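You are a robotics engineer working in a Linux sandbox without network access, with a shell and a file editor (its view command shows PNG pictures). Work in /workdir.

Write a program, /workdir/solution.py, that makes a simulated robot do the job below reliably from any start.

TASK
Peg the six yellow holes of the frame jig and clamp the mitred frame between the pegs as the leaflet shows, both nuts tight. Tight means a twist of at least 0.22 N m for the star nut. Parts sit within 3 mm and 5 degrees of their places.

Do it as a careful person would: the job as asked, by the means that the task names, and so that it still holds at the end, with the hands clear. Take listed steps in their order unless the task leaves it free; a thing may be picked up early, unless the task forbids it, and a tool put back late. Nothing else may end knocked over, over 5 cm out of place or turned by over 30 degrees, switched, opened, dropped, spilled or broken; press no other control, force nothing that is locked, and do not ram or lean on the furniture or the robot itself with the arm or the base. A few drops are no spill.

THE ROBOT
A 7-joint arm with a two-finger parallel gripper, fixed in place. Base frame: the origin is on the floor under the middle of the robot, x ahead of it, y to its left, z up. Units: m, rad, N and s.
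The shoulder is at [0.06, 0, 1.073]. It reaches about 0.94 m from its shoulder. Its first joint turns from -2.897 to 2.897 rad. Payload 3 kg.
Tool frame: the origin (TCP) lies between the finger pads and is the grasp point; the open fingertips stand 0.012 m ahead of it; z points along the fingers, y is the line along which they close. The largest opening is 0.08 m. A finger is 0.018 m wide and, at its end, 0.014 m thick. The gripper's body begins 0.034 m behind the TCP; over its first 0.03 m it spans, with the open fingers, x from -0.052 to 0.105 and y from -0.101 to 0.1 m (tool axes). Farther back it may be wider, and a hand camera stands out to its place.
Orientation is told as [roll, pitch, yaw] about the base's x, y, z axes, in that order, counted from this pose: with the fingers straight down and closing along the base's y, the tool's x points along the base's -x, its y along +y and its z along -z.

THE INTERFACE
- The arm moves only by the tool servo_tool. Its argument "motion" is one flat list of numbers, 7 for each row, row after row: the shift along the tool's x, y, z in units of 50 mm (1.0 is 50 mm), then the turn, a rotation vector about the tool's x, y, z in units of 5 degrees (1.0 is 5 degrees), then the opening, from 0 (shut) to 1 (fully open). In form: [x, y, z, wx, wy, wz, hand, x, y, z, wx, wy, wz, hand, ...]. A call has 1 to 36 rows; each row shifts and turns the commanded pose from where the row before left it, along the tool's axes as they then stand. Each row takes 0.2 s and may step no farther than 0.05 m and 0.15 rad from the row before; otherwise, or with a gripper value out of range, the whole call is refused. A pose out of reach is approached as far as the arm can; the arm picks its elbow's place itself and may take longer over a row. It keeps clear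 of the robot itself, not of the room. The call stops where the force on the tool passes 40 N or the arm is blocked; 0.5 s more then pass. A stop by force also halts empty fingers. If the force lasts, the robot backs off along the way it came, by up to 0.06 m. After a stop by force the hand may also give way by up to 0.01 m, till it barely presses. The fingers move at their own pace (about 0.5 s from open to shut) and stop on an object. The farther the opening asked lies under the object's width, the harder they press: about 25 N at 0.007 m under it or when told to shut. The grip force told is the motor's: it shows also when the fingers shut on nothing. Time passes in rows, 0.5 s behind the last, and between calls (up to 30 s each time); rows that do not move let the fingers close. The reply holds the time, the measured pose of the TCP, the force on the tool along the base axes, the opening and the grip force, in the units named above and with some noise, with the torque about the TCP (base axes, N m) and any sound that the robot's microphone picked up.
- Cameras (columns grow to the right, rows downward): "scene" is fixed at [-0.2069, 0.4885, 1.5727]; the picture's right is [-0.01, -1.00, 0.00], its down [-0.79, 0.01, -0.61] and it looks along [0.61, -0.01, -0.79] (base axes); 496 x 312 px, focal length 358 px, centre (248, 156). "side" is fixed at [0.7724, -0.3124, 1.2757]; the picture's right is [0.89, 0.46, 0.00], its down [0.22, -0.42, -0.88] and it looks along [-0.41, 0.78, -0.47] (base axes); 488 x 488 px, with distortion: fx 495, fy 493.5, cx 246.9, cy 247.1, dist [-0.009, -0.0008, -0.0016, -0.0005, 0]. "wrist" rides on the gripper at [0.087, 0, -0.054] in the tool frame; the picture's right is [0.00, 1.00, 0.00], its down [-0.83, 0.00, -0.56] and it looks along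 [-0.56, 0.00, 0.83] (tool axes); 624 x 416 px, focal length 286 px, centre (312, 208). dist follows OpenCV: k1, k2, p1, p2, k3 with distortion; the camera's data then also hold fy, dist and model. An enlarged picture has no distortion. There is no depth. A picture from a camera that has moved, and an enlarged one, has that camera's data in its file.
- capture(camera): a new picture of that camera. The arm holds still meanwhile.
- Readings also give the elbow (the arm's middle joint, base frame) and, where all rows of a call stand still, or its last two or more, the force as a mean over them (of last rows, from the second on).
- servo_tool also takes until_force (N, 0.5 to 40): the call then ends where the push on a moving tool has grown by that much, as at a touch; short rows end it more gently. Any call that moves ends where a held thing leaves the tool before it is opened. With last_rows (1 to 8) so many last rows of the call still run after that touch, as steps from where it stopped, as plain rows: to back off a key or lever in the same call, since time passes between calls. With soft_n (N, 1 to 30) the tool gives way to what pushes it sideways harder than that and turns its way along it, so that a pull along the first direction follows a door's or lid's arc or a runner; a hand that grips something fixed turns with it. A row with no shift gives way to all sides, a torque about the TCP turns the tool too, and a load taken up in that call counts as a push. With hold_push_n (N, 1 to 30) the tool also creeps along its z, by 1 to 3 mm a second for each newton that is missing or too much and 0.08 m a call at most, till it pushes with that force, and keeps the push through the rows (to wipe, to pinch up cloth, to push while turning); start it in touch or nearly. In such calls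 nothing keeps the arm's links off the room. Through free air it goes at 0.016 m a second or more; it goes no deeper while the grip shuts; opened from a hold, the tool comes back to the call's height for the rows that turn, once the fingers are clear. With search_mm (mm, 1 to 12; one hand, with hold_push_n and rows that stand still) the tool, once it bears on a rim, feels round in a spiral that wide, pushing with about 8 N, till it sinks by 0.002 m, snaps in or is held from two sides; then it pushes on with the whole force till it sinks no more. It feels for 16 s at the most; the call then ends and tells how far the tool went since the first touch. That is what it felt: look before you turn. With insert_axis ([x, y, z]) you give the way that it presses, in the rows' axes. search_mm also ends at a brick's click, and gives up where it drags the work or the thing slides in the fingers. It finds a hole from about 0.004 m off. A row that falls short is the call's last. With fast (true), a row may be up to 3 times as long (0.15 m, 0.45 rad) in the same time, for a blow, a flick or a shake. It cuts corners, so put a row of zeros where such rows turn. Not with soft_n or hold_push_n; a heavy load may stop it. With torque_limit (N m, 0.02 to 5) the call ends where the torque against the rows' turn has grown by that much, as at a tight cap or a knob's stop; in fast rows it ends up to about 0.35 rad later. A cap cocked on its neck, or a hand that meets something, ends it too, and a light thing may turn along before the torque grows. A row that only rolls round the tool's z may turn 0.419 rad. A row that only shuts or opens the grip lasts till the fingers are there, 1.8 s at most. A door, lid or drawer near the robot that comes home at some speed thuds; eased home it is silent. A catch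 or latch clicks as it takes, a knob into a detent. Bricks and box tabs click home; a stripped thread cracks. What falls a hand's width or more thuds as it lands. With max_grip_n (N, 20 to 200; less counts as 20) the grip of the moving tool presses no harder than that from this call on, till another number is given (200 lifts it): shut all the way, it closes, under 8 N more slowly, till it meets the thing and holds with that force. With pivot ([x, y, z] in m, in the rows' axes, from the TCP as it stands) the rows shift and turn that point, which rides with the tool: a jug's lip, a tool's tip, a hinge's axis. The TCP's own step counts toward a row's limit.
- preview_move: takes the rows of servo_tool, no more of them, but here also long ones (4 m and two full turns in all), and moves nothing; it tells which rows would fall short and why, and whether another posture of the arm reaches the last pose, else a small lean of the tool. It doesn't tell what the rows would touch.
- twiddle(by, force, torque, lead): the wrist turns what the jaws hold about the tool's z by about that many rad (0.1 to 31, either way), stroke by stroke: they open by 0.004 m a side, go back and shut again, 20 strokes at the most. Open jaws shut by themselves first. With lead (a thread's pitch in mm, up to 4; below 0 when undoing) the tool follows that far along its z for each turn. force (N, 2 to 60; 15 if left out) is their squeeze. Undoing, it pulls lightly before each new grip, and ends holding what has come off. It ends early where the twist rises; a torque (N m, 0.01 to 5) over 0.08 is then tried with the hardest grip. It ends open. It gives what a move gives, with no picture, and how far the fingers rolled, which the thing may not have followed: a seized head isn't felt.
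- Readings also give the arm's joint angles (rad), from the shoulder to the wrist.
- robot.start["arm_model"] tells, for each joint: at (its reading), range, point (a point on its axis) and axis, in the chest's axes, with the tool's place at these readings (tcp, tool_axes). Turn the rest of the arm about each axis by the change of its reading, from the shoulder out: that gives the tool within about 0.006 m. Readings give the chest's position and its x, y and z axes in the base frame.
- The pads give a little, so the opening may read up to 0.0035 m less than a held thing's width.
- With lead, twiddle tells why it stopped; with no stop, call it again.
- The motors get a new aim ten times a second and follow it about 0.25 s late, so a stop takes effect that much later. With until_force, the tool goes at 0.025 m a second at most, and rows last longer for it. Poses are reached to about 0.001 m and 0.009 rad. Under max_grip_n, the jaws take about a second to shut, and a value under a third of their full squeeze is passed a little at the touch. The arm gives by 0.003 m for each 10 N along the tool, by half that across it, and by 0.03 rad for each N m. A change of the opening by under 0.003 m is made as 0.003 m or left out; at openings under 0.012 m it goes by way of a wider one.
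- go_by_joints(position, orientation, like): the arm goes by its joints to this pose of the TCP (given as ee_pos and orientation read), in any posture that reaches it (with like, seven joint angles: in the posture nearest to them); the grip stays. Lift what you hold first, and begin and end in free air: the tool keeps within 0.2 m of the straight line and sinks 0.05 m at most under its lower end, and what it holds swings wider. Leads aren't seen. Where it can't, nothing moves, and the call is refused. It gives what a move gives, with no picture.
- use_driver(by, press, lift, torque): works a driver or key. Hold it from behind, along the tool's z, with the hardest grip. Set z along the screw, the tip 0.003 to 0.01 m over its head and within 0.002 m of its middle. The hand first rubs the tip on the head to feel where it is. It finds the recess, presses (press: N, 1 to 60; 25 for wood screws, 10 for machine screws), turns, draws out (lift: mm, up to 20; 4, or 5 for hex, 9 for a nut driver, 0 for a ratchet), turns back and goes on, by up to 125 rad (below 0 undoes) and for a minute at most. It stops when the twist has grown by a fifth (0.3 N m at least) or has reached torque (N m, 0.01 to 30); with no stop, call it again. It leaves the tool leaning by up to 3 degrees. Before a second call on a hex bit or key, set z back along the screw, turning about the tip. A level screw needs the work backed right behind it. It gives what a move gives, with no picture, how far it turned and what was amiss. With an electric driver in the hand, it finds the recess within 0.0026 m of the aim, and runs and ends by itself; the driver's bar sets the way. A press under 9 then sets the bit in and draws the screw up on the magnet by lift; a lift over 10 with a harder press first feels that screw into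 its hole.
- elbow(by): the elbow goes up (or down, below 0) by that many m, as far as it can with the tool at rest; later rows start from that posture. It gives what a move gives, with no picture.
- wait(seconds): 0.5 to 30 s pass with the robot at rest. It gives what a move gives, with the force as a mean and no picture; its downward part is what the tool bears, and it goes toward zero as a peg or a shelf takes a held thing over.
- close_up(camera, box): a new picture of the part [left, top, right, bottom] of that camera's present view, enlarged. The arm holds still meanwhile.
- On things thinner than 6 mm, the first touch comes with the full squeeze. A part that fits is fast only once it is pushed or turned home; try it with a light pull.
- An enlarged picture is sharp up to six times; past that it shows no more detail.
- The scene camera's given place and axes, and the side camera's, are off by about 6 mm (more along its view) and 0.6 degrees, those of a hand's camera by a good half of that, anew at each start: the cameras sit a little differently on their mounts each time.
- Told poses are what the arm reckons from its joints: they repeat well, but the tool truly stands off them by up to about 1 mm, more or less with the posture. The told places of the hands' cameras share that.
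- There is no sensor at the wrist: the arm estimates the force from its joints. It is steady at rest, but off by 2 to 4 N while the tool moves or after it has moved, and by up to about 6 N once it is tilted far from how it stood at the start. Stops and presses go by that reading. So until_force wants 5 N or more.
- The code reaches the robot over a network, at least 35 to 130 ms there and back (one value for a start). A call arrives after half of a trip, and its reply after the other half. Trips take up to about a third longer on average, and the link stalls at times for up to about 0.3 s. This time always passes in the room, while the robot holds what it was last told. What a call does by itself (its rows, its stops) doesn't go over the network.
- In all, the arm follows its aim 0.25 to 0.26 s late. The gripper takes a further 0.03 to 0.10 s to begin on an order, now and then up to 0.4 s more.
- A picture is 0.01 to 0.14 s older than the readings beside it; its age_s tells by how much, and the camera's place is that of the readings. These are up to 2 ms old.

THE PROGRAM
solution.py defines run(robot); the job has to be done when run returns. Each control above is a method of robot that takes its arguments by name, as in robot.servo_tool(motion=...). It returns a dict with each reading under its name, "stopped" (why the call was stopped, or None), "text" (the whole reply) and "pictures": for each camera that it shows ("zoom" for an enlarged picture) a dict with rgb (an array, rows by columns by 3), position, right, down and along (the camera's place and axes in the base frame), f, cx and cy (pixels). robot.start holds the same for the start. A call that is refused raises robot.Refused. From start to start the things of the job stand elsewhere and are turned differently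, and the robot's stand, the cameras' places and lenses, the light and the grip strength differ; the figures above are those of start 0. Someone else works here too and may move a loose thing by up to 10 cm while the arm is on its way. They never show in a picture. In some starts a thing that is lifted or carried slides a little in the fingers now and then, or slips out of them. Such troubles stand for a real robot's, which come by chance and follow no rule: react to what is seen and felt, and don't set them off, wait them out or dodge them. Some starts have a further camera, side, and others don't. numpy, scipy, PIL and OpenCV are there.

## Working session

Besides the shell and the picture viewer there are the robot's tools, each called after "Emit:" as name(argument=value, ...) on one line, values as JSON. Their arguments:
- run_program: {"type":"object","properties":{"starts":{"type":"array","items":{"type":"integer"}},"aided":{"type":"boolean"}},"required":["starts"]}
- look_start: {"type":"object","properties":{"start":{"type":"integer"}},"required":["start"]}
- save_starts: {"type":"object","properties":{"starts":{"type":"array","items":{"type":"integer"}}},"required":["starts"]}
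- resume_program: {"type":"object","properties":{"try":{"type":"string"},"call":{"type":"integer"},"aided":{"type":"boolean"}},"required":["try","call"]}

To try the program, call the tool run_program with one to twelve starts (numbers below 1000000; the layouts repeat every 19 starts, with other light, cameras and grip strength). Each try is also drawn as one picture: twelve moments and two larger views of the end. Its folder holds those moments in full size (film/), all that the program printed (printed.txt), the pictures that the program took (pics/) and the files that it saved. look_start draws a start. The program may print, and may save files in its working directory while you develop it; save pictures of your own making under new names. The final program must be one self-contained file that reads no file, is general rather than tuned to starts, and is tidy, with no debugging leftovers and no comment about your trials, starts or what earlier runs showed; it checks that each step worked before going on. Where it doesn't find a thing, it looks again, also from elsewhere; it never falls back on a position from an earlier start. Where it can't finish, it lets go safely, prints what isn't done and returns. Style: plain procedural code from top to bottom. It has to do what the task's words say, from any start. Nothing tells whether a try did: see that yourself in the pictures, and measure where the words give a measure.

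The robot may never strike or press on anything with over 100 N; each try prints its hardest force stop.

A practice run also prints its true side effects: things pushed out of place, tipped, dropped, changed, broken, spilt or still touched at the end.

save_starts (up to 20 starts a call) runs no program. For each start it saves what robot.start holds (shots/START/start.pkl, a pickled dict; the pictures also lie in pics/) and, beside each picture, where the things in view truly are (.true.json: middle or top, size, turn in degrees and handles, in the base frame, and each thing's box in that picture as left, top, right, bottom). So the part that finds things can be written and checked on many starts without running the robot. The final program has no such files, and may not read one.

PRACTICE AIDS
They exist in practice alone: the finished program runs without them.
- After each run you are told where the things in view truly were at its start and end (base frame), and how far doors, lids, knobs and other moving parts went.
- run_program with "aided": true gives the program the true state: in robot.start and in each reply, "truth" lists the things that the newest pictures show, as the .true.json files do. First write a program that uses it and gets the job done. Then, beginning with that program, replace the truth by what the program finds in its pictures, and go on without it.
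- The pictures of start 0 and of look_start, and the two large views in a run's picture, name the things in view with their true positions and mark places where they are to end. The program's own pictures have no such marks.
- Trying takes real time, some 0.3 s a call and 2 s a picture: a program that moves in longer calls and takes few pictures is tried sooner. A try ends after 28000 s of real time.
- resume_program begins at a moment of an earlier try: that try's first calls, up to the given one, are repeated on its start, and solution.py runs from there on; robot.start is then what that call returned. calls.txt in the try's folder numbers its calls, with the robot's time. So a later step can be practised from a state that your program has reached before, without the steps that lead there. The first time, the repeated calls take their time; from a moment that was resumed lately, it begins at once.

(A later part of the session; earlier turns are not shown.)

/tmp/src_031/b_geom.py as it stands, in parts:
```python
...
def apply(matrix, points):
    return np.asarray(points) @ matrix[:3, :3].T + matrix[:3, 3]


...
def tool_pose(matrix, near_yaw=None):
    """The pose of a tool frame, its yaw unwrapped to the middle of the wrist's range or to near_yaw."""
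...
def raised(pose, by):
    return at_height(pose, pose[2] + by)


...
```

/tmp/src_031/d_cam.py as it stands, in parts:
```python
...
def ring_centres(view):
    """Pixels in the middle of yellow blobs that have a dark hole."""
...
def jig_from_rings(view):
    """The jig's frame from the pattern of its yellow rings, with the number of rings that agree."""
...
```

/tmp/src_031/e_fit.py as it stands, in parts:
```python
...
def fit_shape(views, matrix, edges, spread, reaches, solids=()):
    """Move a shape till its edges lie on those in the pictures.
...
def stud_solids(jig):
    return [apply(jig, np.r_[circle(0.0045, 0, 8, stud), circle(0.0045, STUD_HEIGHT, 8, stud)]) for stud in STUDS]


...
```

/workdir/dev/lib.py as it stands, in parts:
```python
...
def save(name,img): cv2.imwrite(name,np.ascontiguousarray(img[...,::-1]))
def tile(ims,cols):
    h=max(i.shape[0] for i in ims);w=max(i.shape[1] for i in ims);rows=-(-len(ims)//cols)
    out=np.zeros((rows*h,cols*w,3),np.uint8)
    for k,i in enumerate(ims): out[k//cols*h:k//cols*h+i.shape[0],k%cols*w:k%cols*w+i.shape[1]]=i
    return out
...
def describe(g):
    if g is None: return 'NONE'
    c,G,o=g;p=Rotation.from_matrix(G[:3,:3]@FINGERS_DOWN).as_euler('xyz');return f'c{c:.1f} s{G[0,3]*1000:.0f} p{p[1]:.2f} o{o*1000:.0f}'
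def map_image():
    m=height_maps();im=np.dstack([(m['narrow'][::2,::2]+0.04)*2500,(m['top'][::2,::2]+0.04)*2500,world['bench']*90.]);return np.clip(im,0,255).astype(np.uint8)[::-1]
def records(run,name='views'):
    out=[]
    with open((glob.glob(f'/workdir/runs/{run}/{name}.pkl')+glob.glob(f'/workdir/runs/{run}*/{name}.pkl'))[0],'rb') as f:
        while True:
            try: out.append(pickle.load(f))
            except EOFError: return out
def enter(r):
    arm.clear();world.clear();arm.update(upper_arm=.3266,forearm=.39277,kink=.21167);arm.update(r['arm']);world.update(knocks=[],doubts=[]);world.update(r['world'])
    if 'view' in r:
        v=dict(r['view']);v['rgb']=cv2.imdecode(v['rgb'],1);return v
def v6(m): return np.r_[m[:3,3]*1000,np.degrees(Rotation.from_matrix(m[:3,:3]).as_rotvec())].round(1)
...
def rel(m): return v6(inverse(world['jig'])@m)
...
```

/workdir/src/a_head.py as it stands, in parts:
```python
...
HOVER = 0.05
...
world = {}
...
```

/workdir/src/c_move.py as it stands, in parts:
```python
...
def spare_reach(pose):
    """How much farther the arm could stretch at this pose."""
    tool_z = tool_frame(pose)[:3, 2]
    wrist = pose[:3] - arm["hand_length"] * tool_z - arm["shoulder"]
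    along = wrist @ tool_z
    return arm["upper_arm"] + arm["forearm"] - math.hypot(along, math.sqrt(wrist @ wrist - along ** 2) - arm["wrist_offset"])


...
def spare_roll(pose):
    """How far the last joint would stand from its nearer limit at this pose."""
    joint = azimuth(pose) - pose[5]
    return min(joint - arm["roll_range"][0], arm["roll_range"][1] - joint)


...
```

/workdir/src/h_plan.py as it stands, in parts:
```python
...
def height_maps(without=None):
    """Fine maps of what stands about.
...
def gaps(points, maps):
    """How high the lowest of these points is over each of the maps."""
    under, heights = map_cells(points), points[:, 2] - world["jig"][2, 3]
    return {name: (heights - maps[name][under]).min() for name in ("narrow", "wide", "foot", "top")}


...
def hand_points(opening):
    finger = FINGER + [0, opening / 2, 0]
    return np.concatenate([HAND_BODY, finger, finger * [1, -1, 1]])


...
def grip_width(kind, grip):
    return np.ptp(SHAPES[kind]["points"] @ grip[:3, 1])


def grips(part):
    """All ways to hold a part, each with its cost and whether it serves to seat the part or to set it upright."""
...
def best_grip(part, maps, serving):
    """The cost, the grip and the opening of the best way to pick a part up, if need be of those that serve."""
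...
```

```bash
cd /workdir; cat > dev/a1.py <<'E'
exec(open('dev/lib.py').read())
R=records(sys.argv[1])[:10]
V=[enter(r) for r in R]
save('/tmp/a.png',tile([v['rgb'] for v in V[:6]],3))
for v in V:
    c=ring_centres(v);g,n=jig_from_rings(v)
    s=None
    if n>=4:
        f,s,cnt=fit_shape([v], g, jig_edges, [0.01] * 3 + [0.02] * 3, (5, 3, 2), stud_solids(g))
    print(len(c),n,None if g is None else v6(g),s)
E
python dev/a1.py 036_start37
```

```text
0 0 None None
0 0 None None
0 0 None None
0 0 None None
0 0 None None
0 0 None None
0 0 None None
0 0 None None
0 0 None None
0 0 None None
```

View /tmp/a.png

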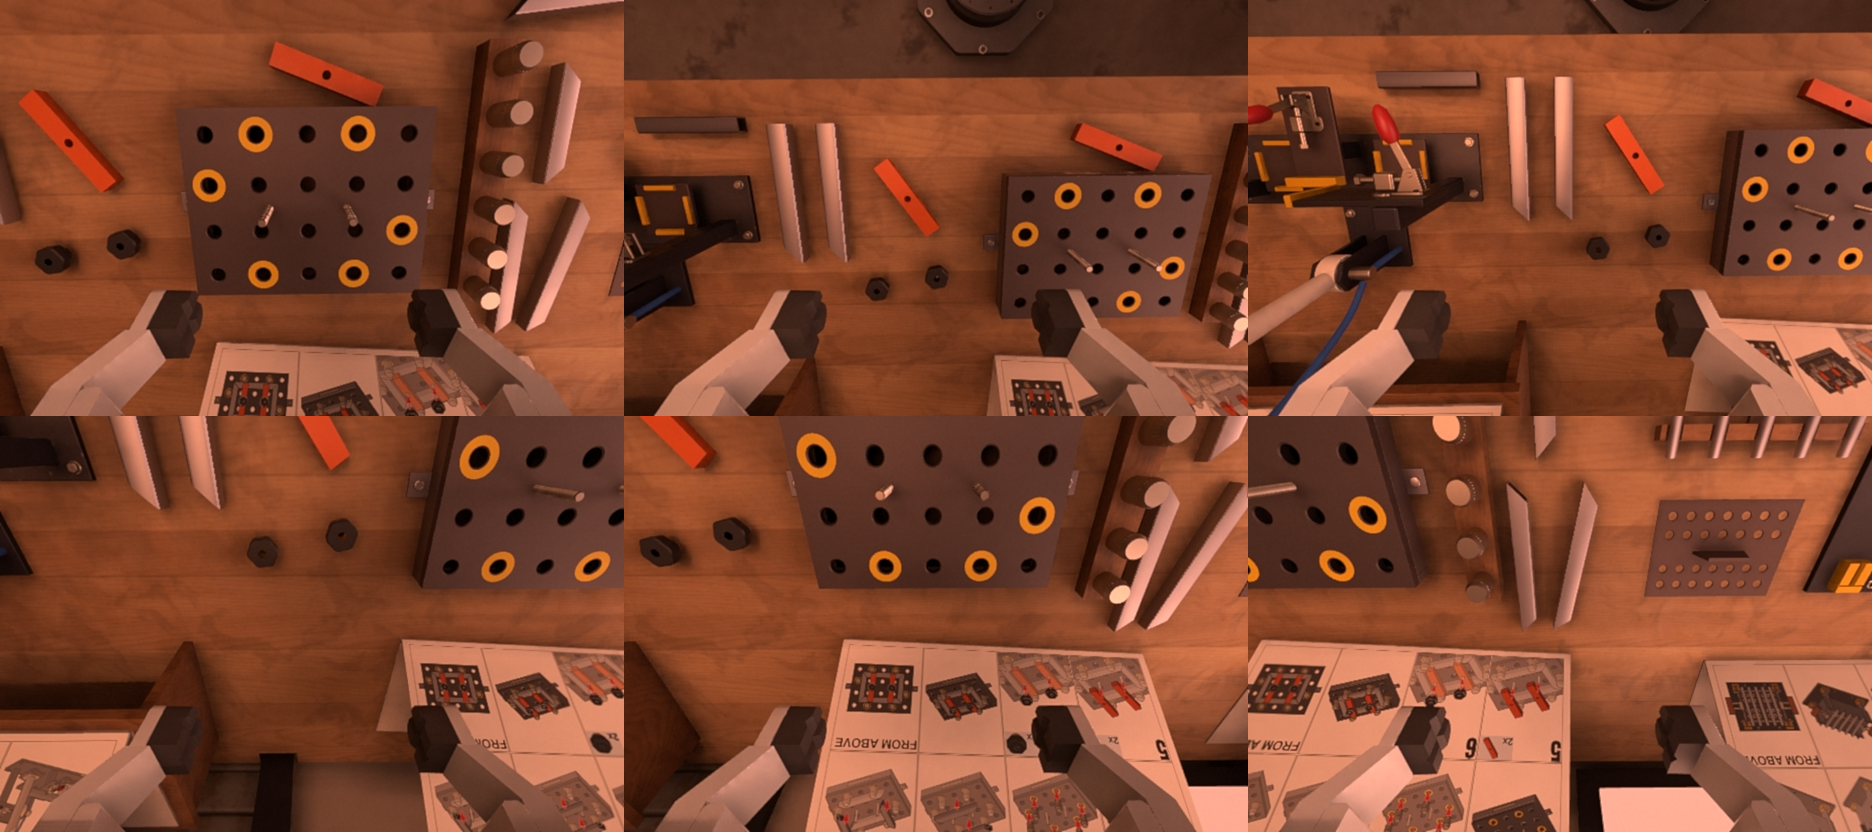

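Emit:
save_starts(starts=[200,201,202,203,204,205,206,207,208,209,210,211,212,213,214,215,216,217,218,219])

```text
shots/200: start.pkl, pics/000_scene.true.json, pics/000_wrist.true.json, pics/000_side.true.json
shots/201: start.pkl, pics/000_scene.true.json, pics/000_wrist.true.json, pics/000_side.true.json
shots/202: start.pkl, pics/000_scene.true.json, pics/000_wrist.true.json, pics/000_side.true.json
shots/203: start.pkl, pics/000_scene.true.json, pics/000_wrist.true.json, pics/000_side.true.json
shots/204: start.pkl, pics/000_scene.true.json, pics/000_wrist.true.json, pics/000_side.true.json
shots/205: start.pkl, pics/000_scene.true.json, pics/000_wrist.true.json, pics/000_side.true.json
shots/206: start.pkl, pics/000_scene.true.json, pics/000_wrist.true.json, pics/000_side.true.json
shots/207: start.pkl, pics/000_scene.true.json, pics/000_wrist.true.json, pics/000_side.true.json
shots/208: start.pkl, pics/000_scene.true.json, pics/000_wrist.true.json, pics/000_side.true.json
shots/209: start.pkl, pics/000_scene.true.json, pics/000_wrist.true.json, pics/000_side.true.json
shots/210: start.pkl, pics/000_scene.true.json, pics/000_wrist.true.json, pics/000_side.true.json
shots/211: start.pkl, pics/000_scene.true.json, pics/000_wrist.true.json, pics/000_side.true.json
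shots/212: start.pkl, pics/000_scene.true.json, pics/000_wrist.true.json, pics/000_side.true.json
shots/213: start.pkl, pics/000_scene.true.json, pics/000_wrist.true.json, pics/000_side.true.json
shots/214: start.pkl, pics/000_scene.true.json, pics/000_wrist.true.json, pics/000_side.true.json
shots/215: start.pkl, pics/000_scene.true.json, pics/000_wrist.true.json, pics/000_side.true.json
shots/216: start.pkl, pics/000_scene.true.json, pics/000_wrist.true.json, pics/000_side.true.json
shots/217: start.pkl, pics/000_scene.true.json, pics/000_wrist.true.json, pics/000_side.true.json
shots/218: start.pkl, pics/000_scene.true.json, pics/000_wrist.true.json, pics/000_side.true.json
shots/219: start.pkl, pics/000_scene.true.json, pics/000_wrist.true.json, pics/000_side.true.json
```

```bash
cd /workdir; ls shots | wc -l; for s in 36 42 44 45; do echo == $s; grep -n -B3 -A1 "force on the tool passed\|passed 40\|over the limit\|stopped': 'the force on the tool r" runs/036_start$s/log.txt | cut -c1-260 | head -12; done; grep -h "stopped" runs/036_start*/log.txt | grep -o "'stopped': '[^']*'" | sed 's/[0-9.]\+/N/g' | sort | uniq -c
```

```text
39
== 36
170-[157 t234]     servo 1  [0.5999, 0.5823, 0.8136] [-0.002, 0.302, -2.543] F [2.4, 0.6, 2.4] T [0.04, 0.34, -0.15] o 0.0296 J [0.64, 1.0, 0.25, 1.3, -0.46, 0.59, -2.64]  
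171-[158 t235]     servo 10 {'until_force': 8} [0.5999, 0.5817, 0.7761] [-0.002, 0.3, -2.543] F [2.1, 0.5, 2.6] T [0.03, 0.32, 0.05] o 0.0296 J [0.65, 1.08, 0.23, 1.26, -0.47, 0.56, -2.63]  
172-[159 t238]     servo 8 {'hold_push_n': 7} [0.6, 0.5817, 0.7742] [0.0, 0.302, -2.543] F [0.8, -0.9, 9.0] T [-0.05, 0.37, 0.05] o 0.0296 J [0.66, 1.09, 0.23, 1.25, -0.48, 0.56, -2.63]  
173:[160 t240]     servo 24 {'hold_push_n': 7} [0.5794, 0.5919, 0.7734] [0.0, 0.3, -2.536] F [2.3, 0.4, 2.4] T [0.09, 0.21, -0.27] o 0.0296 J [0.68, 1.07, 0.23, 1.3, -0.49, 0.54, -2.6] {'stopped': 'stopped in row 11: the force on the tool passed its limit at 4
174-[161 t242]     servo 3  [0.5799, 0.5915, 0.8237] [0.0, 0.302, -2.534] F [1.4, 0.4, 0.4] T [-0.09, 0.12, -0.09] o 0.0296 J [0.66, 0.96, 0.26, 1.35, -0.48, 0.59, -2.61]  
== 42
173-[158 t234]     servo 1  [0.5642, 0.5414, 0.8129] [0.0, 0.3, -2.363] F [1.0, 2.4, -1.3] T [-0.23, 0.14, -0.07] o 0.0304 J [0.37, 0.92, 0.52, 1.58, -0.79, 0.52, -2.62]  
174-[159 t235]     servo 10 {'until_force': 8} [0.5633, 0.5413, 0.7758] [0.0, 0.3, -2.363] F [-1.3, 3.3, -2.6] T [-0.24, -0.12, -0.12] o 0.0304 J [0.4, 0.99, 0.48, 1.55, -0.82, 0.48, -2.6]  
175-[160 t238]     servo 8 {'hold_push_n': 7} [0.564, 0.5419, 0.7738] [0.0, 0.304, -2.363] F [-2.2, 1.2, 7.3] T [-0.26, -0.12, -0.13] o 0.0304 J [0.4, 1.0, 0.47, 1.54, -0.82, 0.48, -2.6]  
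176:[161 t240]     servo 35 {'hold_push_n': 7} [0.5132, 0.5771, 0.7729] [-0.005, 0.305, -2.367] F [0.8, 0.8, -2.6] T [-0.06, -0.02, -0.03] o 0.0304 J [0.49, 0.98, 0.45, 1.57, -0.85, 0.47, -2.48] {'stopped': 'stopped in row 28: the force on the tool passed its 
177-[162 t246]     servo 3  [0.5129, 0.5774, 0.8237] [-0.003, 0.305, -2.367] F [-0.6, 1.8, -2.2] T [-0.11, -0.11, -0.33] o 0.0304 J [0.45, 0.88, 0.51, 1.62, -0.81, 0.52, -2.51]  
== 44
172-[159 t249]     servo 1  [0.2788, 0.3327, 0.8122] [0.0, -0.003, 0.899] F [-0.6, -1.2, 2.1] T [0.0, -0.01, 0.05] o 0.0304 J [1.29, 0.18, -0.26, 2.72, 0.18, 0.25, -0.04]  
173-[160 t250]     servo 10 {'until_force': 8} [0.279, 0.3324, 0.7751] [0.0, -0.003, 0.899] F [1.4, -0.6, 2.0] T [-0.02, 0.02, 0.05] o 0.0304 J [1.24, 0.31, -0.17, 2.69, 0.34, 0.16, -0.16]  
174-[161 t253]     servo 8 {'hold_push_n': 7} [0.2788, 0.3327, 0.772] [0.0, -0.002, 0.897] F [-1.0, -2.7, 7.4] T [-0.08, -0.07, 0.04] o 0.0304 J [1.23, 0.32, -0.16, 2.68, 0.35, 0.15, -0.17]  
175:[162 t255]     servo 18 {'hold_push_n': 7} [0.2719, 0.3392, 0.772] [0.0, -0.004, 0.897] F [0.1, -2.3, 0.2] T [0.12, -0.13, -0.01] o 0.0304 J [1.25, 0.32, -0.16, 2.68, 0.34, 0.15, -0.14] {'stopped': 'stopped in row 6: the force on the tool passed its limit 
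176-[163 t257]     servo 3  [0.2716, 0.339, 0.8222] [0.0, -0.004, 0.897] F [1.2, -0.2, -1.0] T [-0.02, 0.13, 0.05] o 0.0304 J [1.37, 0.15, -0.32, 2.72, 0.16, 0.28, 0.0]  
== 45
261-[233 t362]     servo 8 {'until_force': 8} [0.4361, 0.4064, 0.8408] [-0.005, 0.0, -0.262] F [-0.6, -1.4, 2.9] T [0.05, 0.08, -0.03] o 0.0329 J [1.0, 0.4, -0.17, 2.2, 0.12, 0.55, 1.0]  
262-[234 t364]     twidd 0 {'by': 31, 'lead': 1.25, 'torque': 0.4} [0.4361, 0.4062, 0.8382] [-0.005, 0.009, -1.482] F [0.8, 0.1, -0.5] T [0.06, 0.07, -0.04] o 0.0511 J [1.26, 0.44, -0.42, 2.2, 0.34, 0.56, 2.06] {'fingers rolled': 16.93, 'strokes': 6} 
263-[235 t428]     twidd 0 {'by': 31, 'lead': 1.25, 'torque': 0.4} [0.4353, 0.4069, 0.8361] [0.012, 0.012, -1.49] F [-0.2, 0.4, 1.3] T [-0.08, 0.06, 0.04] o 0.0511 J [1.24, 0.43, -0.39, 2.21, 0.32, 0.53, 2.09] {'fingers rolled': 15.708, 'strokes': 6} 
264:[236 t492]     twidd 0 {'by': 31, 'lead': 1.25, 'torque': 0.4} [0.4355, 0.406, 0.8351] [0.007, 0.004, -1.068] F [-1.1, -1.4, 0.2] T [0.15, 0.23, 0.02] o 0.0324 J [1.31, 0.45, -0.47, 2.2, 0.38, 0.56, 1.63] {'stopped': 'the force on the tool passed its limit
265:[236 t521] TWIDDLE ('the force on the tool passed its limit at 40 N (the readings are from after the stop); the commanded pose is now the measured one', 38.241) 0.0324
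266-[237 t521]     twidd 0 {'by': -31, 'lead': -1.25, 'torque': 0.8} [0.4355, 0.4059, 0.8375] [-0.007, 0.002, -1.923] F [1.4, -0.9, 0.5] T [0.18, 0.18, -0.1] o 0.0492 J [-0.03, 0.6, 0.83, 2.17, -0.71, 0.68, -3.06] {'fingers rolled': -17.977, 'strokes': 6} 
      1 'stopped': 'it has come off its thread and is still held'
     15 'stopped': 'stopped in row N: it sank and bears again, or is held from two sides; the commanded pose is now the measured one'
      3 'stopped': 'stopped in row N: the force on the tool passed its limit at N N (the readings are from after the stop); the commanded pose is now the measured one'
      4 'stopped': 'stopped in row N: the held thing left the tool; the commanded pose is now the measured one'
      1 'stopped': 'the force on the tool passed its limit at N N (the readings are from after the stop); the commanded pose is now the measured one'
     20 'stopped': 'the twist at the wrist rose to the torque asked for'
```

```bash
cd /workdir; grep -h "STROKE" runs/036_start*/log.txt | cut -c1-220; grep -A8 "STROKE" runs/036_start*/log.txt | grep "hold_push_n': 7" | grep -v "servo 8 " | cut -c1-230; sed -n 158,166p runs/036_start44/calls.txt | cut -c1-400
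```

```text
[154 t227] STROKE short tube (-47.3 190.6 -30.9 0 0 169.3) (-47.3 190.6 -6.8 -129.3 -107.1 -19.5) (-103.8 160.5 -6.8 -129.3 -107.1 -19.5)
[169 t258] STROKE short tube (-65.7 190.8 -30.2 0 0 169.7) (-65.7 190.8 -6.1 -128.9 -107.6 -19.5) (-102.3 156.8 -6.1 -128.9 -107.6 -19.5)
[193 t315] STROKE bridge (47.9 163.4 -32.6 0 0 169.6) (47.9 163.4 -10.5 -129 -107.4 -19.5) (190 106.7 -10.5 -129 -107.4 -19.5)
[232 t395] STROKE bridge (81.5 182.7 -32.6 0 0 0) (81.5 182.7 -10.5 -118.1 -118 -17.8) (-118.5 162.8 -10.5 -118.1 -118 -17.8)
[155 t226] STROKE long tube (-44 184.7 -30.4 0 0 179.8) (-44 184.7 -6.3 -118.3 -117.8 -17.9) (-124.1 155 -6.3 -118.3 -117.8 -17.9)
[169 t262] STROKE long tube (-105.4 185.1 -30.4 0 0 -179.5) (-105.4 185.1 -8.4 127.8 -126.7 0) (-125.2 154.9 -8.4 127.8 -126.7 0)
[156 t245] STROKE short tube (-48.3 -161.1 -30 0 0 6.8) (-48.3 -161.1 -8 134.6 -119.5 0) (-85.7 -185.7 -8 134.6 -119.5 0)
[169 t266] STROKE short tube (-56.9 -161.1 -30.3 0 0 6.6) (-56.9 -161.1 -8.3 134.3 -119.8 0) (-84.4 -184.4 -8.3 134.3 -119.8 0)
[153 t230] STROKE short tube (-66.1 -139 -30 0 0 -25) (-66.1 -139 -8 96.8 -151.8 0) (-47.3 -169.8 -8 96.8 -151.8 0)
runs/036_start36/log.txt-[160 t240]     servo 24 {'hold_push_n': 7} [0.5794, 0.5919, 0.7734] [0.0, 0.3, -2.536] F [2.3, 0.4, 2.4] T [0.09, 0.21, -0.27] o 0.0296 J [0.68, 1.07, 0.23, 1.3, -0.49, 0.54, -2.6] {'stopped': 'stopped in 
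runs/036_start36/log.txt-[177 t278]     servo 19 {'hold_push_n': 7} [0.5381, 0.5975, 0.7739] [0.004, 0.307, -2.534] F [5.2, 0.2, 6.8] T [-0.01, 0.18, -0.16] o 0.0299 J [0.64, 1.02, 0.32, 1.42, -0.69, 0.52, -2.41]  
runs/036_start40/log.txt-[199 t327]     servo 36 {'hold_push_n': 7} [0.6997, 0.4927, 0.7701] [0.0, 0.304, -2.536] F [-2.8, 2.3, 8.5] T [-0.29, 0.05, 0.02] o 0.0286 J [0.42, 1.17, 0.35, 1.16, -0.55, 0.6, -2.82]  
runs/036_start40/log.txt-[200 t335]     servo 27 {'hold_push_n': 7} [0.7094, 0.428, 0.7701] [0.0, 0.307, -2.534] F [-0.6, 3.9, 6.6] T [-0.11, 0.14, 0.0] o 0.0287 J [0.29, 1.07, 0.36, 1.36, -0.56, 0.5, -2.86]  
runs/036_start41/log.txt-[238 t409]     servo 36 {'hold_push_n': 7} [0.6222, 0.5483, 0.7693] [0.0, 0.304, -2.356] F [-2.2, -1.6, 6.8] T [0.03, -0.18, -0.17] o 0.0304 J [0.51, 1.09, 0.34, 1.31, -0.53, 0.52, -2.87]  
runs/036_start41/log.txt-[239 t417]     servo 36 {'hold_push_n': 7} [0.5597, 0.6107, 0.7693] [0.0, 0.304, -2.358] F [0.6, -1.8, 7.3] T [-0.11, -0.2, 0.02] o 0.0304 J [0.64, 1.1, 0.32, 1.28, -0.55, 0.54, -2.73]  
runs/036_start41/log.txt-[240 t424]     servo 10 {'hold_push_n': 7} [0.5318, 0.6119, 0.7692] [0.0, 0.305, -2.358] F [1.9, -0.1, 6.3] T [0.16, -0.14, -0.12] o 0.0304 J [0.67, 1.04, 0.3, 1.39, -0.58, 0.49, -2.66]  
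runs/036_start42/log.txt-[161 t240]     servo 35 {'hold_push_n': 7} [0.5132, 0.5771, 0.7729] [-0.005, 0.305, -2.367] F [0.8, 0.8, -2.6] T [-0.06, -0.02, -0.03] o 0.0304 J [0.49, 0.98, 0.45, 1.57, -0.85, 0.47, -2.48] {'stopped': 's
runs/036_start42/log.txt-[176 t277]     servo 14 {'hold_push_n': 7} [0.4878, 0.5773, 0.7719] [0.0, -0.007, 0.792] F [-0.7, 1.6, 7.9] T [0.11, -0.25, -0.04] o 0.0296 J [1.14, 0.95, -0.26, 1.44, 0.3, 0.79, -0.02]  
runs/036_start44/log.txt-[162 t255]     servo 18 {'hold_push_n': 7} [0.2719, 0.3392, 0.772] [0.0, -0.004, 0.897] F [0.1, -2.3, 0.2] T [0.12, -0.13, -0.01] o 0.0304 J [1.25, 0.32, -0.16, 2.68, 0.34, 0.15, -0.14] {'stopped': 'stoppe
runs/036_start44/log.txt-[175 t279]     servo 14 {'hold_push_n': 7} [0.2384, 0.3421, 0.772] [0.0, -0.004, 0.899] F [4.1, -1.9, 7.3] T [0.07, 0.06, 0.04] o 0.0298 J [1.32, 0.3, -0.14, 2.72, 0.35, 0.12, -0.07]  
runs/036_start47/log.txt-[159 t241]     servo 14 {'hold_push_n': 7} [0.4259, 0.0885, 0.7722] [0.002, -0.002, -0.43] F [1.4, 0.2, 6.2] T [0.0, 0.0, 0.24] o 0.0293 J [0.23, 0.28, 0.0, 2.76, -0.02, 0.1, 0.68]  
158 249.2 s capture
159 250.1 s servo_tool
160 252.7 s servo_tool
161 254.8 s servo_tool
162 256.6 s servo_tool
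163 257.8 s servo_tool
164 259.4 s servo_tool
165 259.5 s capture
166 261.8 s servo_tool
```

```bash
cd /workdir; grep -v "     " runs/036_start43/log.txt | head -90 | cut -c1-200
```

```text
[20 t24] SURVEY (533.3 450.2 779.9 0 0 -45) mount (2.8 -3.9 0.8 -0.2 -0.2 -0.1) missing [] 9.4s
[20 t24] NEXT peg real 45
[20 t24] NEXT peg real 45
[20 t24] PICK peg (-194.7 -43.9 -8.1 0 0 0) grip (0 0 13 0 0 135) 0.041
[22 t36] CONFIRM peg 1 True (0.8 -0.5 -0.2 0 0 0) 0.87 [1.   0.82]
[28 t44] TROUBLE the peg slipped out of the fingers
[28 t44] LOOK AGAIN
[34 t54] CONFIRM peg 1 True (0.3 -0.3 0 0 0 0) 0.92 [1. 1.]
[34 t54] CONFIRM bridge 1 True (0.3 -0.2 0 0 0 -0.1) 0.98 [1. 1.]
[34 t54] CONFIRM short tube 1 True (0.3 -0.6 0 0 0 -0.4) 0.96 [0.96 1.  ]
[34 t54] CONFIRM short tube 1 True (-0.7 -0.3 -0.1 0 0 0.3) 0.98 [1. 1.]
[34 t54] CONFIRM nut 1 True (-0.5 0.1 0 0 0 4.1) 0.97 [0.97 1.  ]
[34 t54] REVIEW missing ['peg'] 3.0s
[44 t79] FALLEN peg 5 0.67 (-41.4 84.5 11.1 -38.1 82.2 39.4) 0.03  6s
[44 t79] FOUND peg (-30.6 98.7 -8 0 0 0) 1.0 
[44 t79] NEXT peg real 108
[44 t79] NEXT peg real 108
[44 t79] PICK peg (-194.6 99.7 -7.9 0 0 0) grip (0 0 13 0 0 60) 0.041
[46 t91] CONFIRM peg 1 True (-0.5 0.3 0 0 0 0) 0.86 [1.   0.81]
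[52 t98] HOLD peg (-0.8 0.1 -0.6 0.2 -0.1 0) fits 1 0.94 0.94 jig (0.1 -0.1 -0.7 0.2 -0.2 -0.1) part (-50.6 75 58.3 0 -0.2 0) 
[55 t101] TROUBLE the arm did not get through
[56 t102] PUT peg (-50 -150 -14 0 0 0)
[58 t106] HOLD peg (0.1 -0.1 0.7 -0.2 0.1 0) fits 1 0.83 0.83 jig (0 0.1 -0.4 0 0 -0.1) part (-49.7 -150.3 37.1 0 0.3 -0.1) 
[62 t111] LOOK AGAIN
[68 t120] CONFIRM peg 1 True (0.4 0.2 0 0 0 0) 0.95 [1. 1.]
[68 t120] CONFIRM bridge 1 True (-0.1 0.4 0 0 0 0) 0.99 [1. 1.]
[68 t120] CONFIRM short tube 1 True (0.1 -0.4 0 0 0 -0.1) 0.95 [0.95 1.  ]
[68 t120] CONFIRM short tube 1 True (0.2 -0.7 0 0 0 0.1) 0.97 [1. 1.]
[68 t120] CONFIRM nut 1 True (0.5 0.8 0 0 0 -0.3) 0.97 [0.98 1.  ]
[68 t120] REVIEW missing ['peg'] 3.0s
[78 t146] FALLEN peg 5 0.72 (-41.3 85.8 10.8 -37.6 82.7 38.7) 0.02  6s
[78 t146] FOUND peg (-30.7 99.4 -7.9 0 0 0) 1.0 
[78 t146] NEXT peg real 184
[78 t146] NEXT peg real 184
[78 t146] PICK peg (-49.2 -148.9 -14.3 0 0 0) grip (0 0 13 0 0 0) 0.041
[81 t158] CONFIRM peg 1 True (-0.1 -0.2 0 0 0 0) 0.93 [1.   0.81]
[87 t167] HOLD peg (-0.3 0.4 -0.5 -0.1 -0.1 0) fits 1 0.85 0.85 jig (0.2 0 -0.5 0 -0.1 0) part (-50.6 75.3 57.6 -0.1 0.1 29.9) 
[90 t170] TROUBLE the arm did not get through
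[91 t171] PUT peg (-50 -150 -14 0 0 0)
[94 t175] HOLD peg (-0.2 0.3 0.7 0 0 0) fits 1 0.99 0.99 jig (0 0.3 -0.1 0.1 0 0) part (-49 -150.2 36.9 0 -0.1 0.3) 
[98 t181] LOOK AGAIN
[104 t192] CONFIRM peg 1 True (-0.2 -0.1 0 0 0 0) 0.94 [1. 1.]
[104 t192] CONFIRM bridge 1 True (0.3 -0.6 0 0 0 0) 0.99 [1. 1.]
[104 t192] CONFIRM short tube 1 True (-0.1 0.2 0 0 0 0.1) 0.96 [0.96 1.  ]
[104 t192] CONFIRM short tube 1 True (-0.2 0.4 0 0 0 -0.1) 0.97 [1. 1.]
[104 t192] CONFIRM nut 1 True (-0.8 -0.9 0 0 0 -0.2) 0.97 [0.98 1.  ]
[104 t192] REVIEW missing [] 0.8s
[104 t192] NEXT peg real 235
[104 t192] NEXT peg real 235
[104 t192] PICK peg (-194.3 -140 -8.3 0 0 0) grip (0 0 13 0 0 45) 0.041
[106 t196] CONFIRM peg 1 True (-1.1 -0.1 -0.1 0 0 0) 0.88 [1.   0.81]
[112 t204] HOLD peg (-0.2 0.6 -0.2 0 -0.2 0) fits 1 0.9 0.9 jig (0 -0.1 -0.3 0.1 -0.2 -0.1) part (-50.3 75.9 59.2 0 0.1 -0.1) 
[115 t207] TROUBLE the arm did not get through
[116 t208] PUT peg (-125 -150 -14 0 0 0)
[118 t210] HOLD peg (0 0.4 0.7 -0.2 0.1 0) fits 1 0.91 0.91 jig (0.1 -0.1 0.1 0 0 0) part (-124.1 -150.6 35.7 0 -0.1 0.4) 
[122 t216] LOOK AGAIN
[128 t225] CONFIRM peg 1 True (1.4 -0.3 0 0 0 0) 0.96 [1. 1.]
[128 t225] CONFIRM bridge 1 True (-0.4 0.1 0 0 0 0) 0.99 [1. 1.]
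[128 t225] CONFIRM short tube 1 True (0 -0.1 0 0 0 -0.1) 0.96 [0.96 1.  ]
[128 t225] CONFIRM short tube 1 True (0.1 0 -0.1 0 0 -0.3) 0.98 [1. 1.]
[128 t225] CONFIRM nut 1 True (0.4 0.2 0 0 0 -0.1) 0.97 [0.98 1.  ]
[128 t225] REVIEW missing [] 0.7s
[128 t225] NEXT peg real 275
[128 t225] NEXT peg real 275
[128 t225] PICK peg (-123.6 -150.3 -14 0 0 0) grip (0 0 13 0 0 45) 0.041
[130 t229] CONFIRM peg 1 True (-1.1 -0.5 -0.1 0 0 0) 0.92 [1.   0.77]
[136 t237] HOLD peg (-0.1 0.9 -0.8 0.1 -0.3 0) fits 1 0.95 0.95 jig (-0.1 -0.1 -0.7 0.1 -0.2 -0.1) part (-50.3 75.9 57.5 -0.1 0.2 30.1) 
[139 t240] TROUBLE the arm did not get through
[140 t241] PUT peg (-125 -150 -14 0 0 0)
[142 t244] HOLD peg (-0.1 0 1 -0.7 0.7 0) fits 1 0.88 0.88 jig (0.1 0.2 -0.1 0 0 0) part (-125.5 -150.3 38 -0.4 0.6 -0.4) 
[146 t249] LOOK AGAIN
[152 t259] CONFIRM peg 1 True (0.2 0.4 0 0 0 0) 0.95 [1. 1.]
[152 t259] CONFIRM bridge 1 True (-0.1 0.2 0 0 0 0) 0.99 [1. 1.]
[152 t259] CONFIRM short tube 1 True (-0.2 0 0 0 0 0) 0.96 [0.95 1.  ]
[152 t259] CONFIRM short tube 1 True (-0.3 -0.1 0 0 0 0.2) 0.97 [1. 1.]
[152 t259] CONFIRM nut 1 True (-0.1 -0.2 0 0 0 0.1) 0.97 [0.97 1.  ]
[152 t259] REVIEW missing [] 0.8s
[152 t259] NEXT peg real 318
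[152 t259] NEXT peg real 318
[152 t259] PICK peg (-49.1 -149.9 -14.7 0 0 0) grip (0 0 13 0 0 30) 0.041
[154 t263] CONFIRM peg 1 True (-0.1 0.5 0.1 0 0 0) 0.9 [1.  0.8]
[159 t270] TROUBLE the peg slipped out of the fingers
[160 t271] LOOK AGAIN
[166 t279] CONFIRM nut 1 True (0.4 -0.3 0 0 0 -1.1) 0.99 [0.98 1.  ]
[166 t279] FOUND peg (-50.3 -147.4 -14.2 0 0 0) 1.0 
[166 t279] REVIEW missing [] 2.6s
[166 t279] NEXT peg real 344
[166 t279] NEXT peg real 344
[166 t279] PICK peg (-194.5 -92.4 -8 0 0 0) grip (0 0 13 0 0 30) 0.041
[168 t285] CONFIRM peg 1 True (-0.9 0.5 -0.1 0 0 0) 0.93 [1.  0.8]
```

```bash
cd /workdir; grep -v "     " runs/036_start43/log.txt | grep -E "TROUBLE|FALLEN|FOUND|PICK|PUT|CHECK" | sed -n 22,75p | cut -c1-150; awk '{n=substr($1,2)+0; if(n>=22&&n<=29)print}' runs/036_start43/log.txt | cut -c1-200
```

```text
[166 t279] PICK peg (-194.5 -92.4 -8 0 0 0) grip (0 0 13 0 0 30) 0.041
[189 t329] CHECK peg 0 True (-1.1 0.3 0 0 0 0) [np.float64(0.8), np.float64(0.88)] 
[189 t329] PICK peg (-125.3 -149.9 -14.1 0 0 0) grip (0 0 13 0 0 -150) 0.041
[197 t340] TROUBLE the peg slipped out of the fingers
[204 t351] FOUND peg (-126.6 -149.1 -14.3 0 0 0) 1.0 
[214 t373] FALLEN peg 5 0.43 (-1.6 -111.9 -21.2 1.1 114.4 -1.9) -0.41  6s
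[244 t431] FALLEN peg 5 0.47 (-56.2 83.6 7.5 42 84.4 -40.9) -0.03  6s
[274 t489] FALLEN peg 5 0.5 (-269 -77.7 -34 -122.1 3.4 129.2) 0.06  6s
[304 t550] FALLEN peg 5 0.44 (212.1 116.9 -21.5 72.9 68.4 -71.4) -0.02  6s
[304 t550] PICK peg (-269 -77.7 -34 -122.1 3.4 129.2) grip (-7 0 13.4 -0.1 -86.8 -0.1) 0.040999971764177696
[312 t572] TROUBLE the peg is not where it was
[318 t580] FOUND short tube (-282.8 -77.7 -30.6 0 0 77.3) 1.0 
[328 t605] FALLEN peg 5 0.54 (-381.7 -144.5 -29.7 62.8 66.8 -69.3) 0.09  6s
[358 t664] FALLEN peg 5 0.47 (-56.3 83.6 7.2 42.3 83 -42) -0.01  6s
[389 t722] FALLEN peg 5 0.46 (-149.7 104.4 -20.5 -134.3 9 113) -0.17  7s
[421 t784] FALLEN peg 5 0.46 (212.4 114.1 -17.8 -44.2 56.3 66.7) 0.39  6s
[421 t784] PICK peg (-381.7 -144.5 -29.7 62.8 66.8 -69.3) grip (-7 0 13.7 121 0.2 -133.1) 0.03499990366734929
[431 t805] TROUBLE the peg is not where it was
[447 t835] FALLEN peg 5 0.52 (-399.9 -155.4 -26.5 135.1 11.4 -109) -0.21  6s
[480 t897] FALLEN peg 5 0.44 (-55.9 83.8 7.7 44.3 85.3 -41.9) -0.06  6s
[510 t954] FALLEN peg 5 0.45 (-198.1 20.2 4.2 31.5 39.5 -72.5) 0.68  6s
[540 t1013] FALLEN peg 5 0.46 (213.6 115.5 -21.5 -68.9 66.7 71.7) 0.04  6s
[540 t1013] TROUBLE there is no way to grip a peg
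[547 t1031] FOUND peg (-11.7 173.9 -27.5 42.3 82.6 -42.3) 0.0 
[547 t1031] PICK peg (-126.4 -149 -14.6 0 0 0) grip (0 0 13 0 0 15) 0.04100000000000001
[560 t1051] CHECK peg 1 True (-0.4 0.1 -0.1 0 0 0) [np.float64(0.92), np.float64(0.84)] 
[560 t1051] PICK peg (-50 -147.2 -14.7 0 0 0) grip (0 0 13 0 0 15) 0.04100000000000001
[573 t1068] CHECK peg 2 True (-0.3 0 0 0 0 0) [np.float64(0.84), np.float64(0.82)] 
[573 t1068] PICK peg (-194.8 52 -8.3 0 0 0) grip (0 0 13 0 0 45) 0.041
[586 t1085] CHECK peg 3 True (-0.5 -0.2 0 0 0 0) [np.float64(0.89), np.float64(0.84)] 
[586 t1085] PICK peg (-194.7 4.1 -8.4 0 0 0) grip (0 0 13 0 0 45) 0.041
[600 t1108] CHECK peg 4 True (-0.2 -0.6 0 0 0 0) [np.float64(0.8), np.float64(0.91)] 
[600 t1108] TROUBLE there is no way to grip a peg
[616 t1138] FALLEN peg 5 0.48 (-108.1 -6.8 -4 -96.7 63.7 77.7) -0.21  6s
[648 t1197] FALLEN peg 5 0.46 (-56.3 83.7 7.2 42.2 85 -40.6) -0.04  6s
[678 t1253] FALLEN peg 5 0.5 (-137.6 -1.4 -12.7 0 177.4 4) -1.0  6s
[698 t1284] FOUND peg (-14.7 172.2 -27.4 35.1 85 -35.1) 0.0 
[698 t1284] TROUBLE there is no way to grip a peg
[714 t1323] FALLEN peg 5 0.45 (209.9 112.7 -13.5 -51.8 57.1 69.1) 0.32  6s
[714 t1323] FOUND peg (-12.3 174.4 -27.6 42.1 82.7 -42.1) -0.0 
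[714 t1323] TROUBLE there is no way to grip a peg
[720 t1340] FOUND peg (-12 174 -27.6 41.9 82.7 -41.9) 0.0 
[720 t1340] TROUBLE there is no way to grip a peg
[726 t1351] FOUND peg (-12 174.3 -27.7 41.9 82.7 -41.9) -0.0 
[726 t1351] TROUBLE there is no way to grip a peg
[732 t1362] FOUND peg (-11.7 174.3 -27.6 41.9 82.7 -41.9) 0.0 
[732 t1362] TROUBLE there is no way to grip a peg
[738 t1373] FOUND peg (-11.9 173.9 -27.4 42.1 82.7 -42.1) 0.0 
[738 t1373] TROUBLE there is no way to grip a peg
[744 t1384] FOUND peg (-12 174.1 -27.5 42.1 82.7 -42.1) 0.0 
[744 t1384] TROUBLE there is no way to grip a peg
[750 t1396] FOUND peg (-11.9 174.4 -27.7 42.2 82.6 -42.2) -0.0 
[750 t1396] TROUBLE there is no way to grip a peg
[766 t1428] FALLEN peg 5 0.52 (-52.5 85.1 8.7 58.7 80.2 -54.6) -0.07  6s
[22 t36] CONFIRM peg 1 True (0.8 -0.5 -0.2 0 0 0) 0.87 [1.   0.82]
[23 t36]     servo 1  [0.3643, 0.5559, 0.8247] [0.003, 0.002, 1.571] F [-0.5, 1.1, 2.3] T [-0.15, -0.08, 0.07] o 0.041 J [0.97, 0.61, 0.11, 1.88, -0.1, 0.66, -0.44]  
[24 t37]     servo 10 {'until_force': 8} [0.3646, 0.5558, 0.784] [-0.001, 0.0, 1.571] F [-1.3, 0.3, 1.9] T [-0.1, -0.04, -0.03] o 0.041 J [0.97, 0.69, 0.1, 1.87, -0.12, 0.59, -0.43]  
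[25 t39]     servo 1  [0.3646, 0.5557, 0.784] [-0.003, 0.0, 1.571] F [-0.7, -0.2, 2.0] T [-0.1, -0.03, -0.07] o 0.0247 J [0.97, 0.69, 0.1, 1.87, -0.12, 0.59, -0.43]  
[26 t40]     servo 3  [0.3648, 0.5555, 0.8339] [-0.001, 0.0, 1.571] F [0.2, 1.2, -0.9] T [-0.2, 0.02, -0.08] o 0.0247 J [0.96, 0.59, 0.12, 1.89, -0.1, 0.67, -0.43]  
[27 t41]     servo 6  [0.5512, 0.5381, 0.8506] [-0.001, 0.0, 1.571] F [0.9, 0.7, 0.1] T [-0.08, 0.16, 0.11] o 0.0 J [0.78, 0.82, 0.07, 1.42, -0.07, 0.91, -0.7] {'stopped': 'stopped in row 6: the held 
[28 t43]     servo 2  [0.551, 0.5382, 0.8505] [-0.003, 0.0, 1.571] F [0.7, 0.7, 0.2] T [-0.09, 0.13, 0.11] o 0.0 J [0.78, 0.82, 0.07, 1.42, -0.07, 0.91, -0.7]  
[28 t44] TROUBLE the peg slipped out of the fingers
[28 t44] LOOK AGAIN
[29 t44]     servo 8  [0.5297, 0.515, 0.9593] [-0.002, 0.251, 0.826] F [1.0, 2.3, 0.0] T [-0.2, 0.22, 0.11] o 0.0799 J [0.86, 0.75, -0.05, 1.2, 0.03, 1.44, -0.01]  
```

View /workdir/runs/036_start43/film.png

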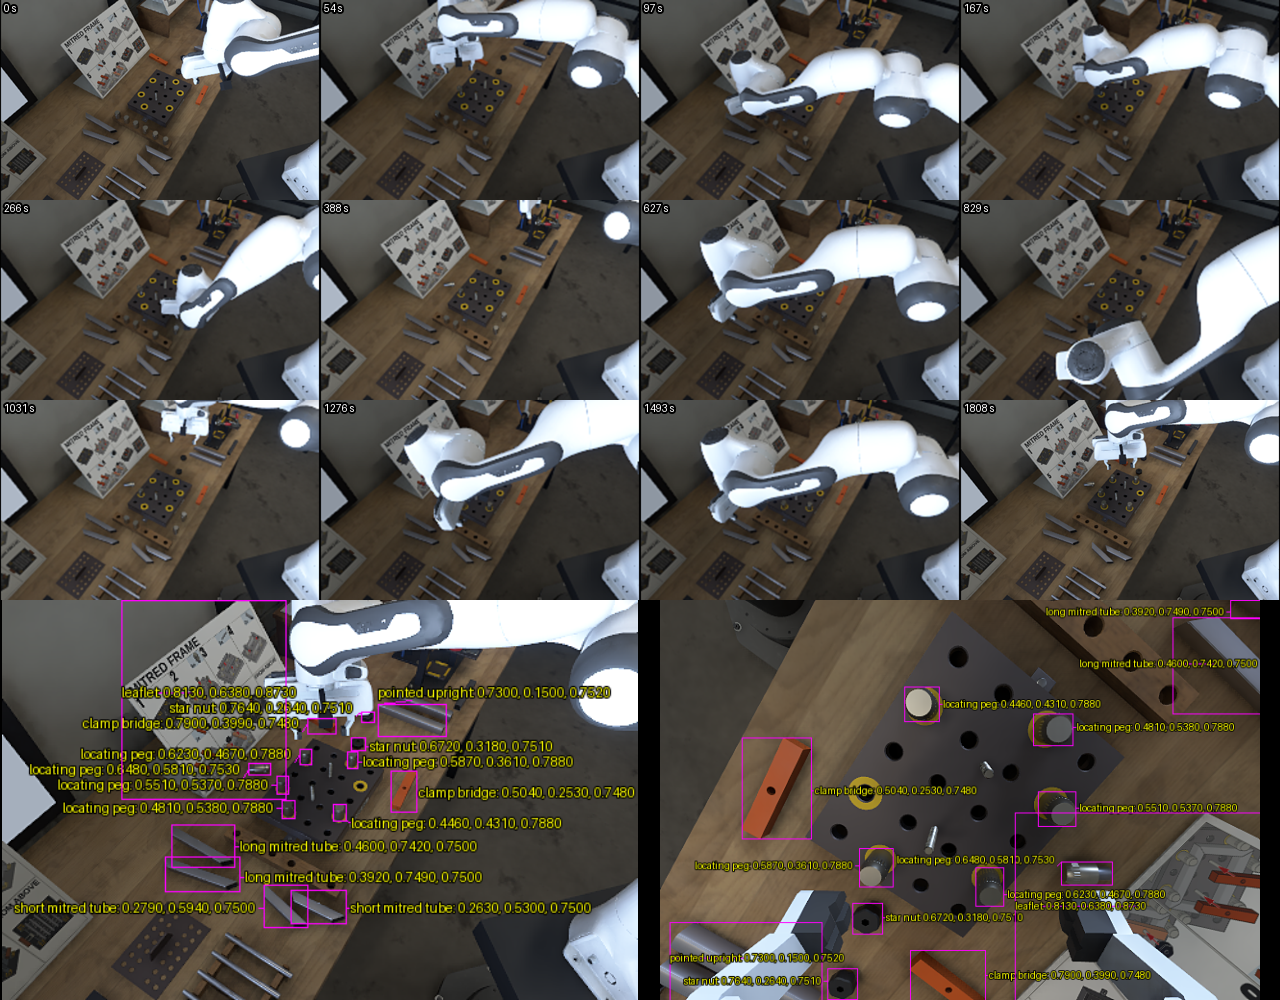

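```bash
cd /workdir; cat dev/z7.py; cat > dev/a2.py <<'E'
exec(open('dev/lib.py').read())
S=[s for s in records(sys.argv[1],'states') if s['n']==int(sys.argv[2])][-1];enter(S)
for part in [p for p in world['parts'] if p['kind']==sys.argv[3] and p['seat'] is None]:
    maps=height_maps(part);print(rel(part['frame']),part['astray'],describe(best_grip(part,maps,True)),describe(best_grip(part,maps,False)))
    for grip,cost,serves in grips(part):
        tool=part['frame']@grip;pose=tool_pose(tool);w=grip_width(part['kind'],grip)
        if len(sys.argv)>4: print(pose[3:].round(2),round(cost,2),serves,'reach',round(spare_reach(pose),3),round(spare_reach(raised(pose,HOVER)),3),'roll',round(spare_roll(pose),2),{k:round(float(v),3) for k,v in gaps(apply(tool,hand_points(w+0.005)),maps).items()})
save('/tmp/a.png',map_image())
E
python dev/a2.py 036_start43 720 peg v
```

```text
from lib import *
for run,n in zip(sys.argv[1::2],sys.argv[2::2]):
    S=min(records(run,'states'),key=lambda s:abs(s['n']-int(n)));enter(S)
    for p in [p for p in world['parts'] if p['astray']]:
        t=time.time();print(run,S['n'],p['kind'],v6(inverse(world['jig'])@p['frame']),[ (round(c,2),g is not None and v6(g@frame([0,0,0],FINGERS_DOWN)),o) for c,g,o in (best_grip(p,height_maps(p),s) for s in (True,False))],round(time.time()-t,1))Traceback (most recent call last):
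  File "/workdir/dev/a2.py", line 4, in <module>
    maps=height_maps(part);print(rel(part['frame']),part['astray'],describe(best_grip(part,maps,True)),describe(best_grip(part,maps,False)))
                                                                   ~~~~~~~~^^^^^^^^^^^^^^^^^^^^^^^^^^^
  File "<string>", line 39, in describe
TypeError: 'NoneType' object is not subscriptable
```

```bash
cd /workdir; sed -i "s/if g is None: return 'NONE'/if g is None or g[1] is None: return 'NONE'/" dev/lib.py; grep "NEXT" runs/036_start43/log.txt | sed -n 30,40p | cut -c1-30 | tr '\n' ' '; python dev/a2.py 036_start43 720 peg v
```

```text
[714 t1323] NEXT peg real 1542 [714 t1323] NEXT peg real 1542 [720 t1340] NEXT peg real 1556 [720 t1340] NEXT peg real 1556 [726 t1351] NEXT peg real 1567 [726 t1351] NEXT peg real 1567 [732 t1362] NEXT peg real 1578 [732 t1362] NEXT peg real 1578 [738 t1373] NEXT peg real 1589 [738 t1373] NEXT peg real 1589 [744 t1384] NEXT peg real 1601 [-12.  174.  -27.6  41.9  82.7 -41.9] False NONE NONE
[-0.    0.    4.56] 1.0 False reach -0.018 -0.012 roll -0.14 {'narrow': 0.003, 'wide': -0.005, 'foot': 0.003, 'top': 0.003}
[-0.   -0.12  4.56] 1.12 False reach -0.037 -0.032 roll -0.14 {'narrow': -0.013, 'wide': -0.023, 'foot': 0.003, 'top': 0.003}
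[-0.    0.12  4.56] 1.12 False reach -0.0 0.006 roll -0.14 {'narrow': -0.01, 'wide': -0.021, 'foot': 0.003, 'top': 0.003}
[-0.   -0.25  4.56] 1.25 False reach -0.059 -0.054 roll -0.14 {'narrow': -0.03, 'wide': -0.04, 'foot': 0.003, 'top': 0.003}
[-0.    0.25  4.56] 1.25 False reach 0.017 0.024 roll -0.14 {'narrow': -0.024, 'wide': -0.03, 'foot': 0.003, 'top': 0.003}
[-0.   -0.4   4.56] 1.4 False reach -0.086 -0.081 roll -0.14 {'narrow': -0.046, 'wide': -0.056, 'foot': 0.003, 'top': 0.003}
[-0.    0.4   4.56] 1.4 False reach 0.033 0.042 roll -0.14 {'narrow': -0.033, 'wide': -0.033, 'foot': 0.003, 'top': 0.003}
[-0.    0.55  4.56] 1.55 False reach 0.045 0.056 roll -0.14 {'narrow': -0.038, 'wide': -0.038, 'foot': 0.003, 'top': 0.003}
[-0.    0.7   4.56] 1.7 False reach 0.054 0.067 roll -0.14 {'narrow': -0.044, 'wide': -0.044, 'foot': 0.003, 'top': 0.003}
[-0.    0.8   4.56] 0.4 True reach 0.058 0.071 roll -0.14 {'narrow': -0.048, 'wide': -0.048, 'foot': 0.003, 'top': 0.003}
[-0.    0.9   4.56] 0.2 True reach 0.061 0.075 roll -0.14 {'narrow': -0.052, 'wide': -0.055, 'foot': 0.003, 'top': 0.003}
[ 0.   -0.    1.42] 1.0 False reach -0.018 -0.012 roll 2.72 {'narrow': -0.023, 'wide': -0.023, 'foot': 0.003, 'top': 0.003}
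[ 0.   -0.12  1.42] 1.12 False reach -0.0 0.006 roll 2.72 {'narrow': -0.035, 'wide': -0.035, 'foot': 0.003, 'top': 0.003}
[0.   0.12 1.42] 1.12 False reach -0.037 -0.032 roll 2.72 {'narrow': -0.011, 'wide': -0.011, 'foot': 0.003, 'top': 0.003}
[ 0.   -0.25  1.42] 1.25 False reach 0.017 0.024 roll 2.72 {'narrow': -0.048, 'wide': -0.048, 'foot': 0.003, 'top': 0.003}
[0.   0.25 1.42] 1.25 False reach -0.059 -0.054 roll 2.72 {'narrow': 0.003, 'wide': 0.002, 'foot': 0.003, 'top': 0.003}
[ 0.   -0.4   1.42] 1.4 False reach 0.033 0.042 roll 2.72 {'narrow': -0.064, 'wide': -0.064, 'foot': 0.003, 'top': 0.003}
[0.   0.4  1.42] 1.4 False reach -0.086 -0.081 roll 2.72 {'narrow': 0.003, 'wide': -0.006, 'foot': 0.003, 'top': 0.003}
[0.   0.55 1.42] 1.55 False reach -0.113 -0.109 roll 2.72 {'narrow': -0.018, 'wide': -0.028, 'foot': 0.003, 'top': 0.003}
[0.   0.7  1.42] 1.7 False reach -0.141 -0.136 roll 2.72 {'narrow': -0.045, 'wide': -0.055, 'foot': 0.003, 'top': 0.003}
[0.   0.8  1.42] 1.8 False reach -0.159 -0.154 roll 2.72 {'narrow': -0.079, 'wide': -0.089, 'foot': 0.003, 'top': 0.003}
[0.   0.9  1.42] 1.9 False reach -0.177 -0.171 roll 2.72 {'narrow': -0.124, 'wide': -0.129, 'foot': 0.003, 'top': 0.003}
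```

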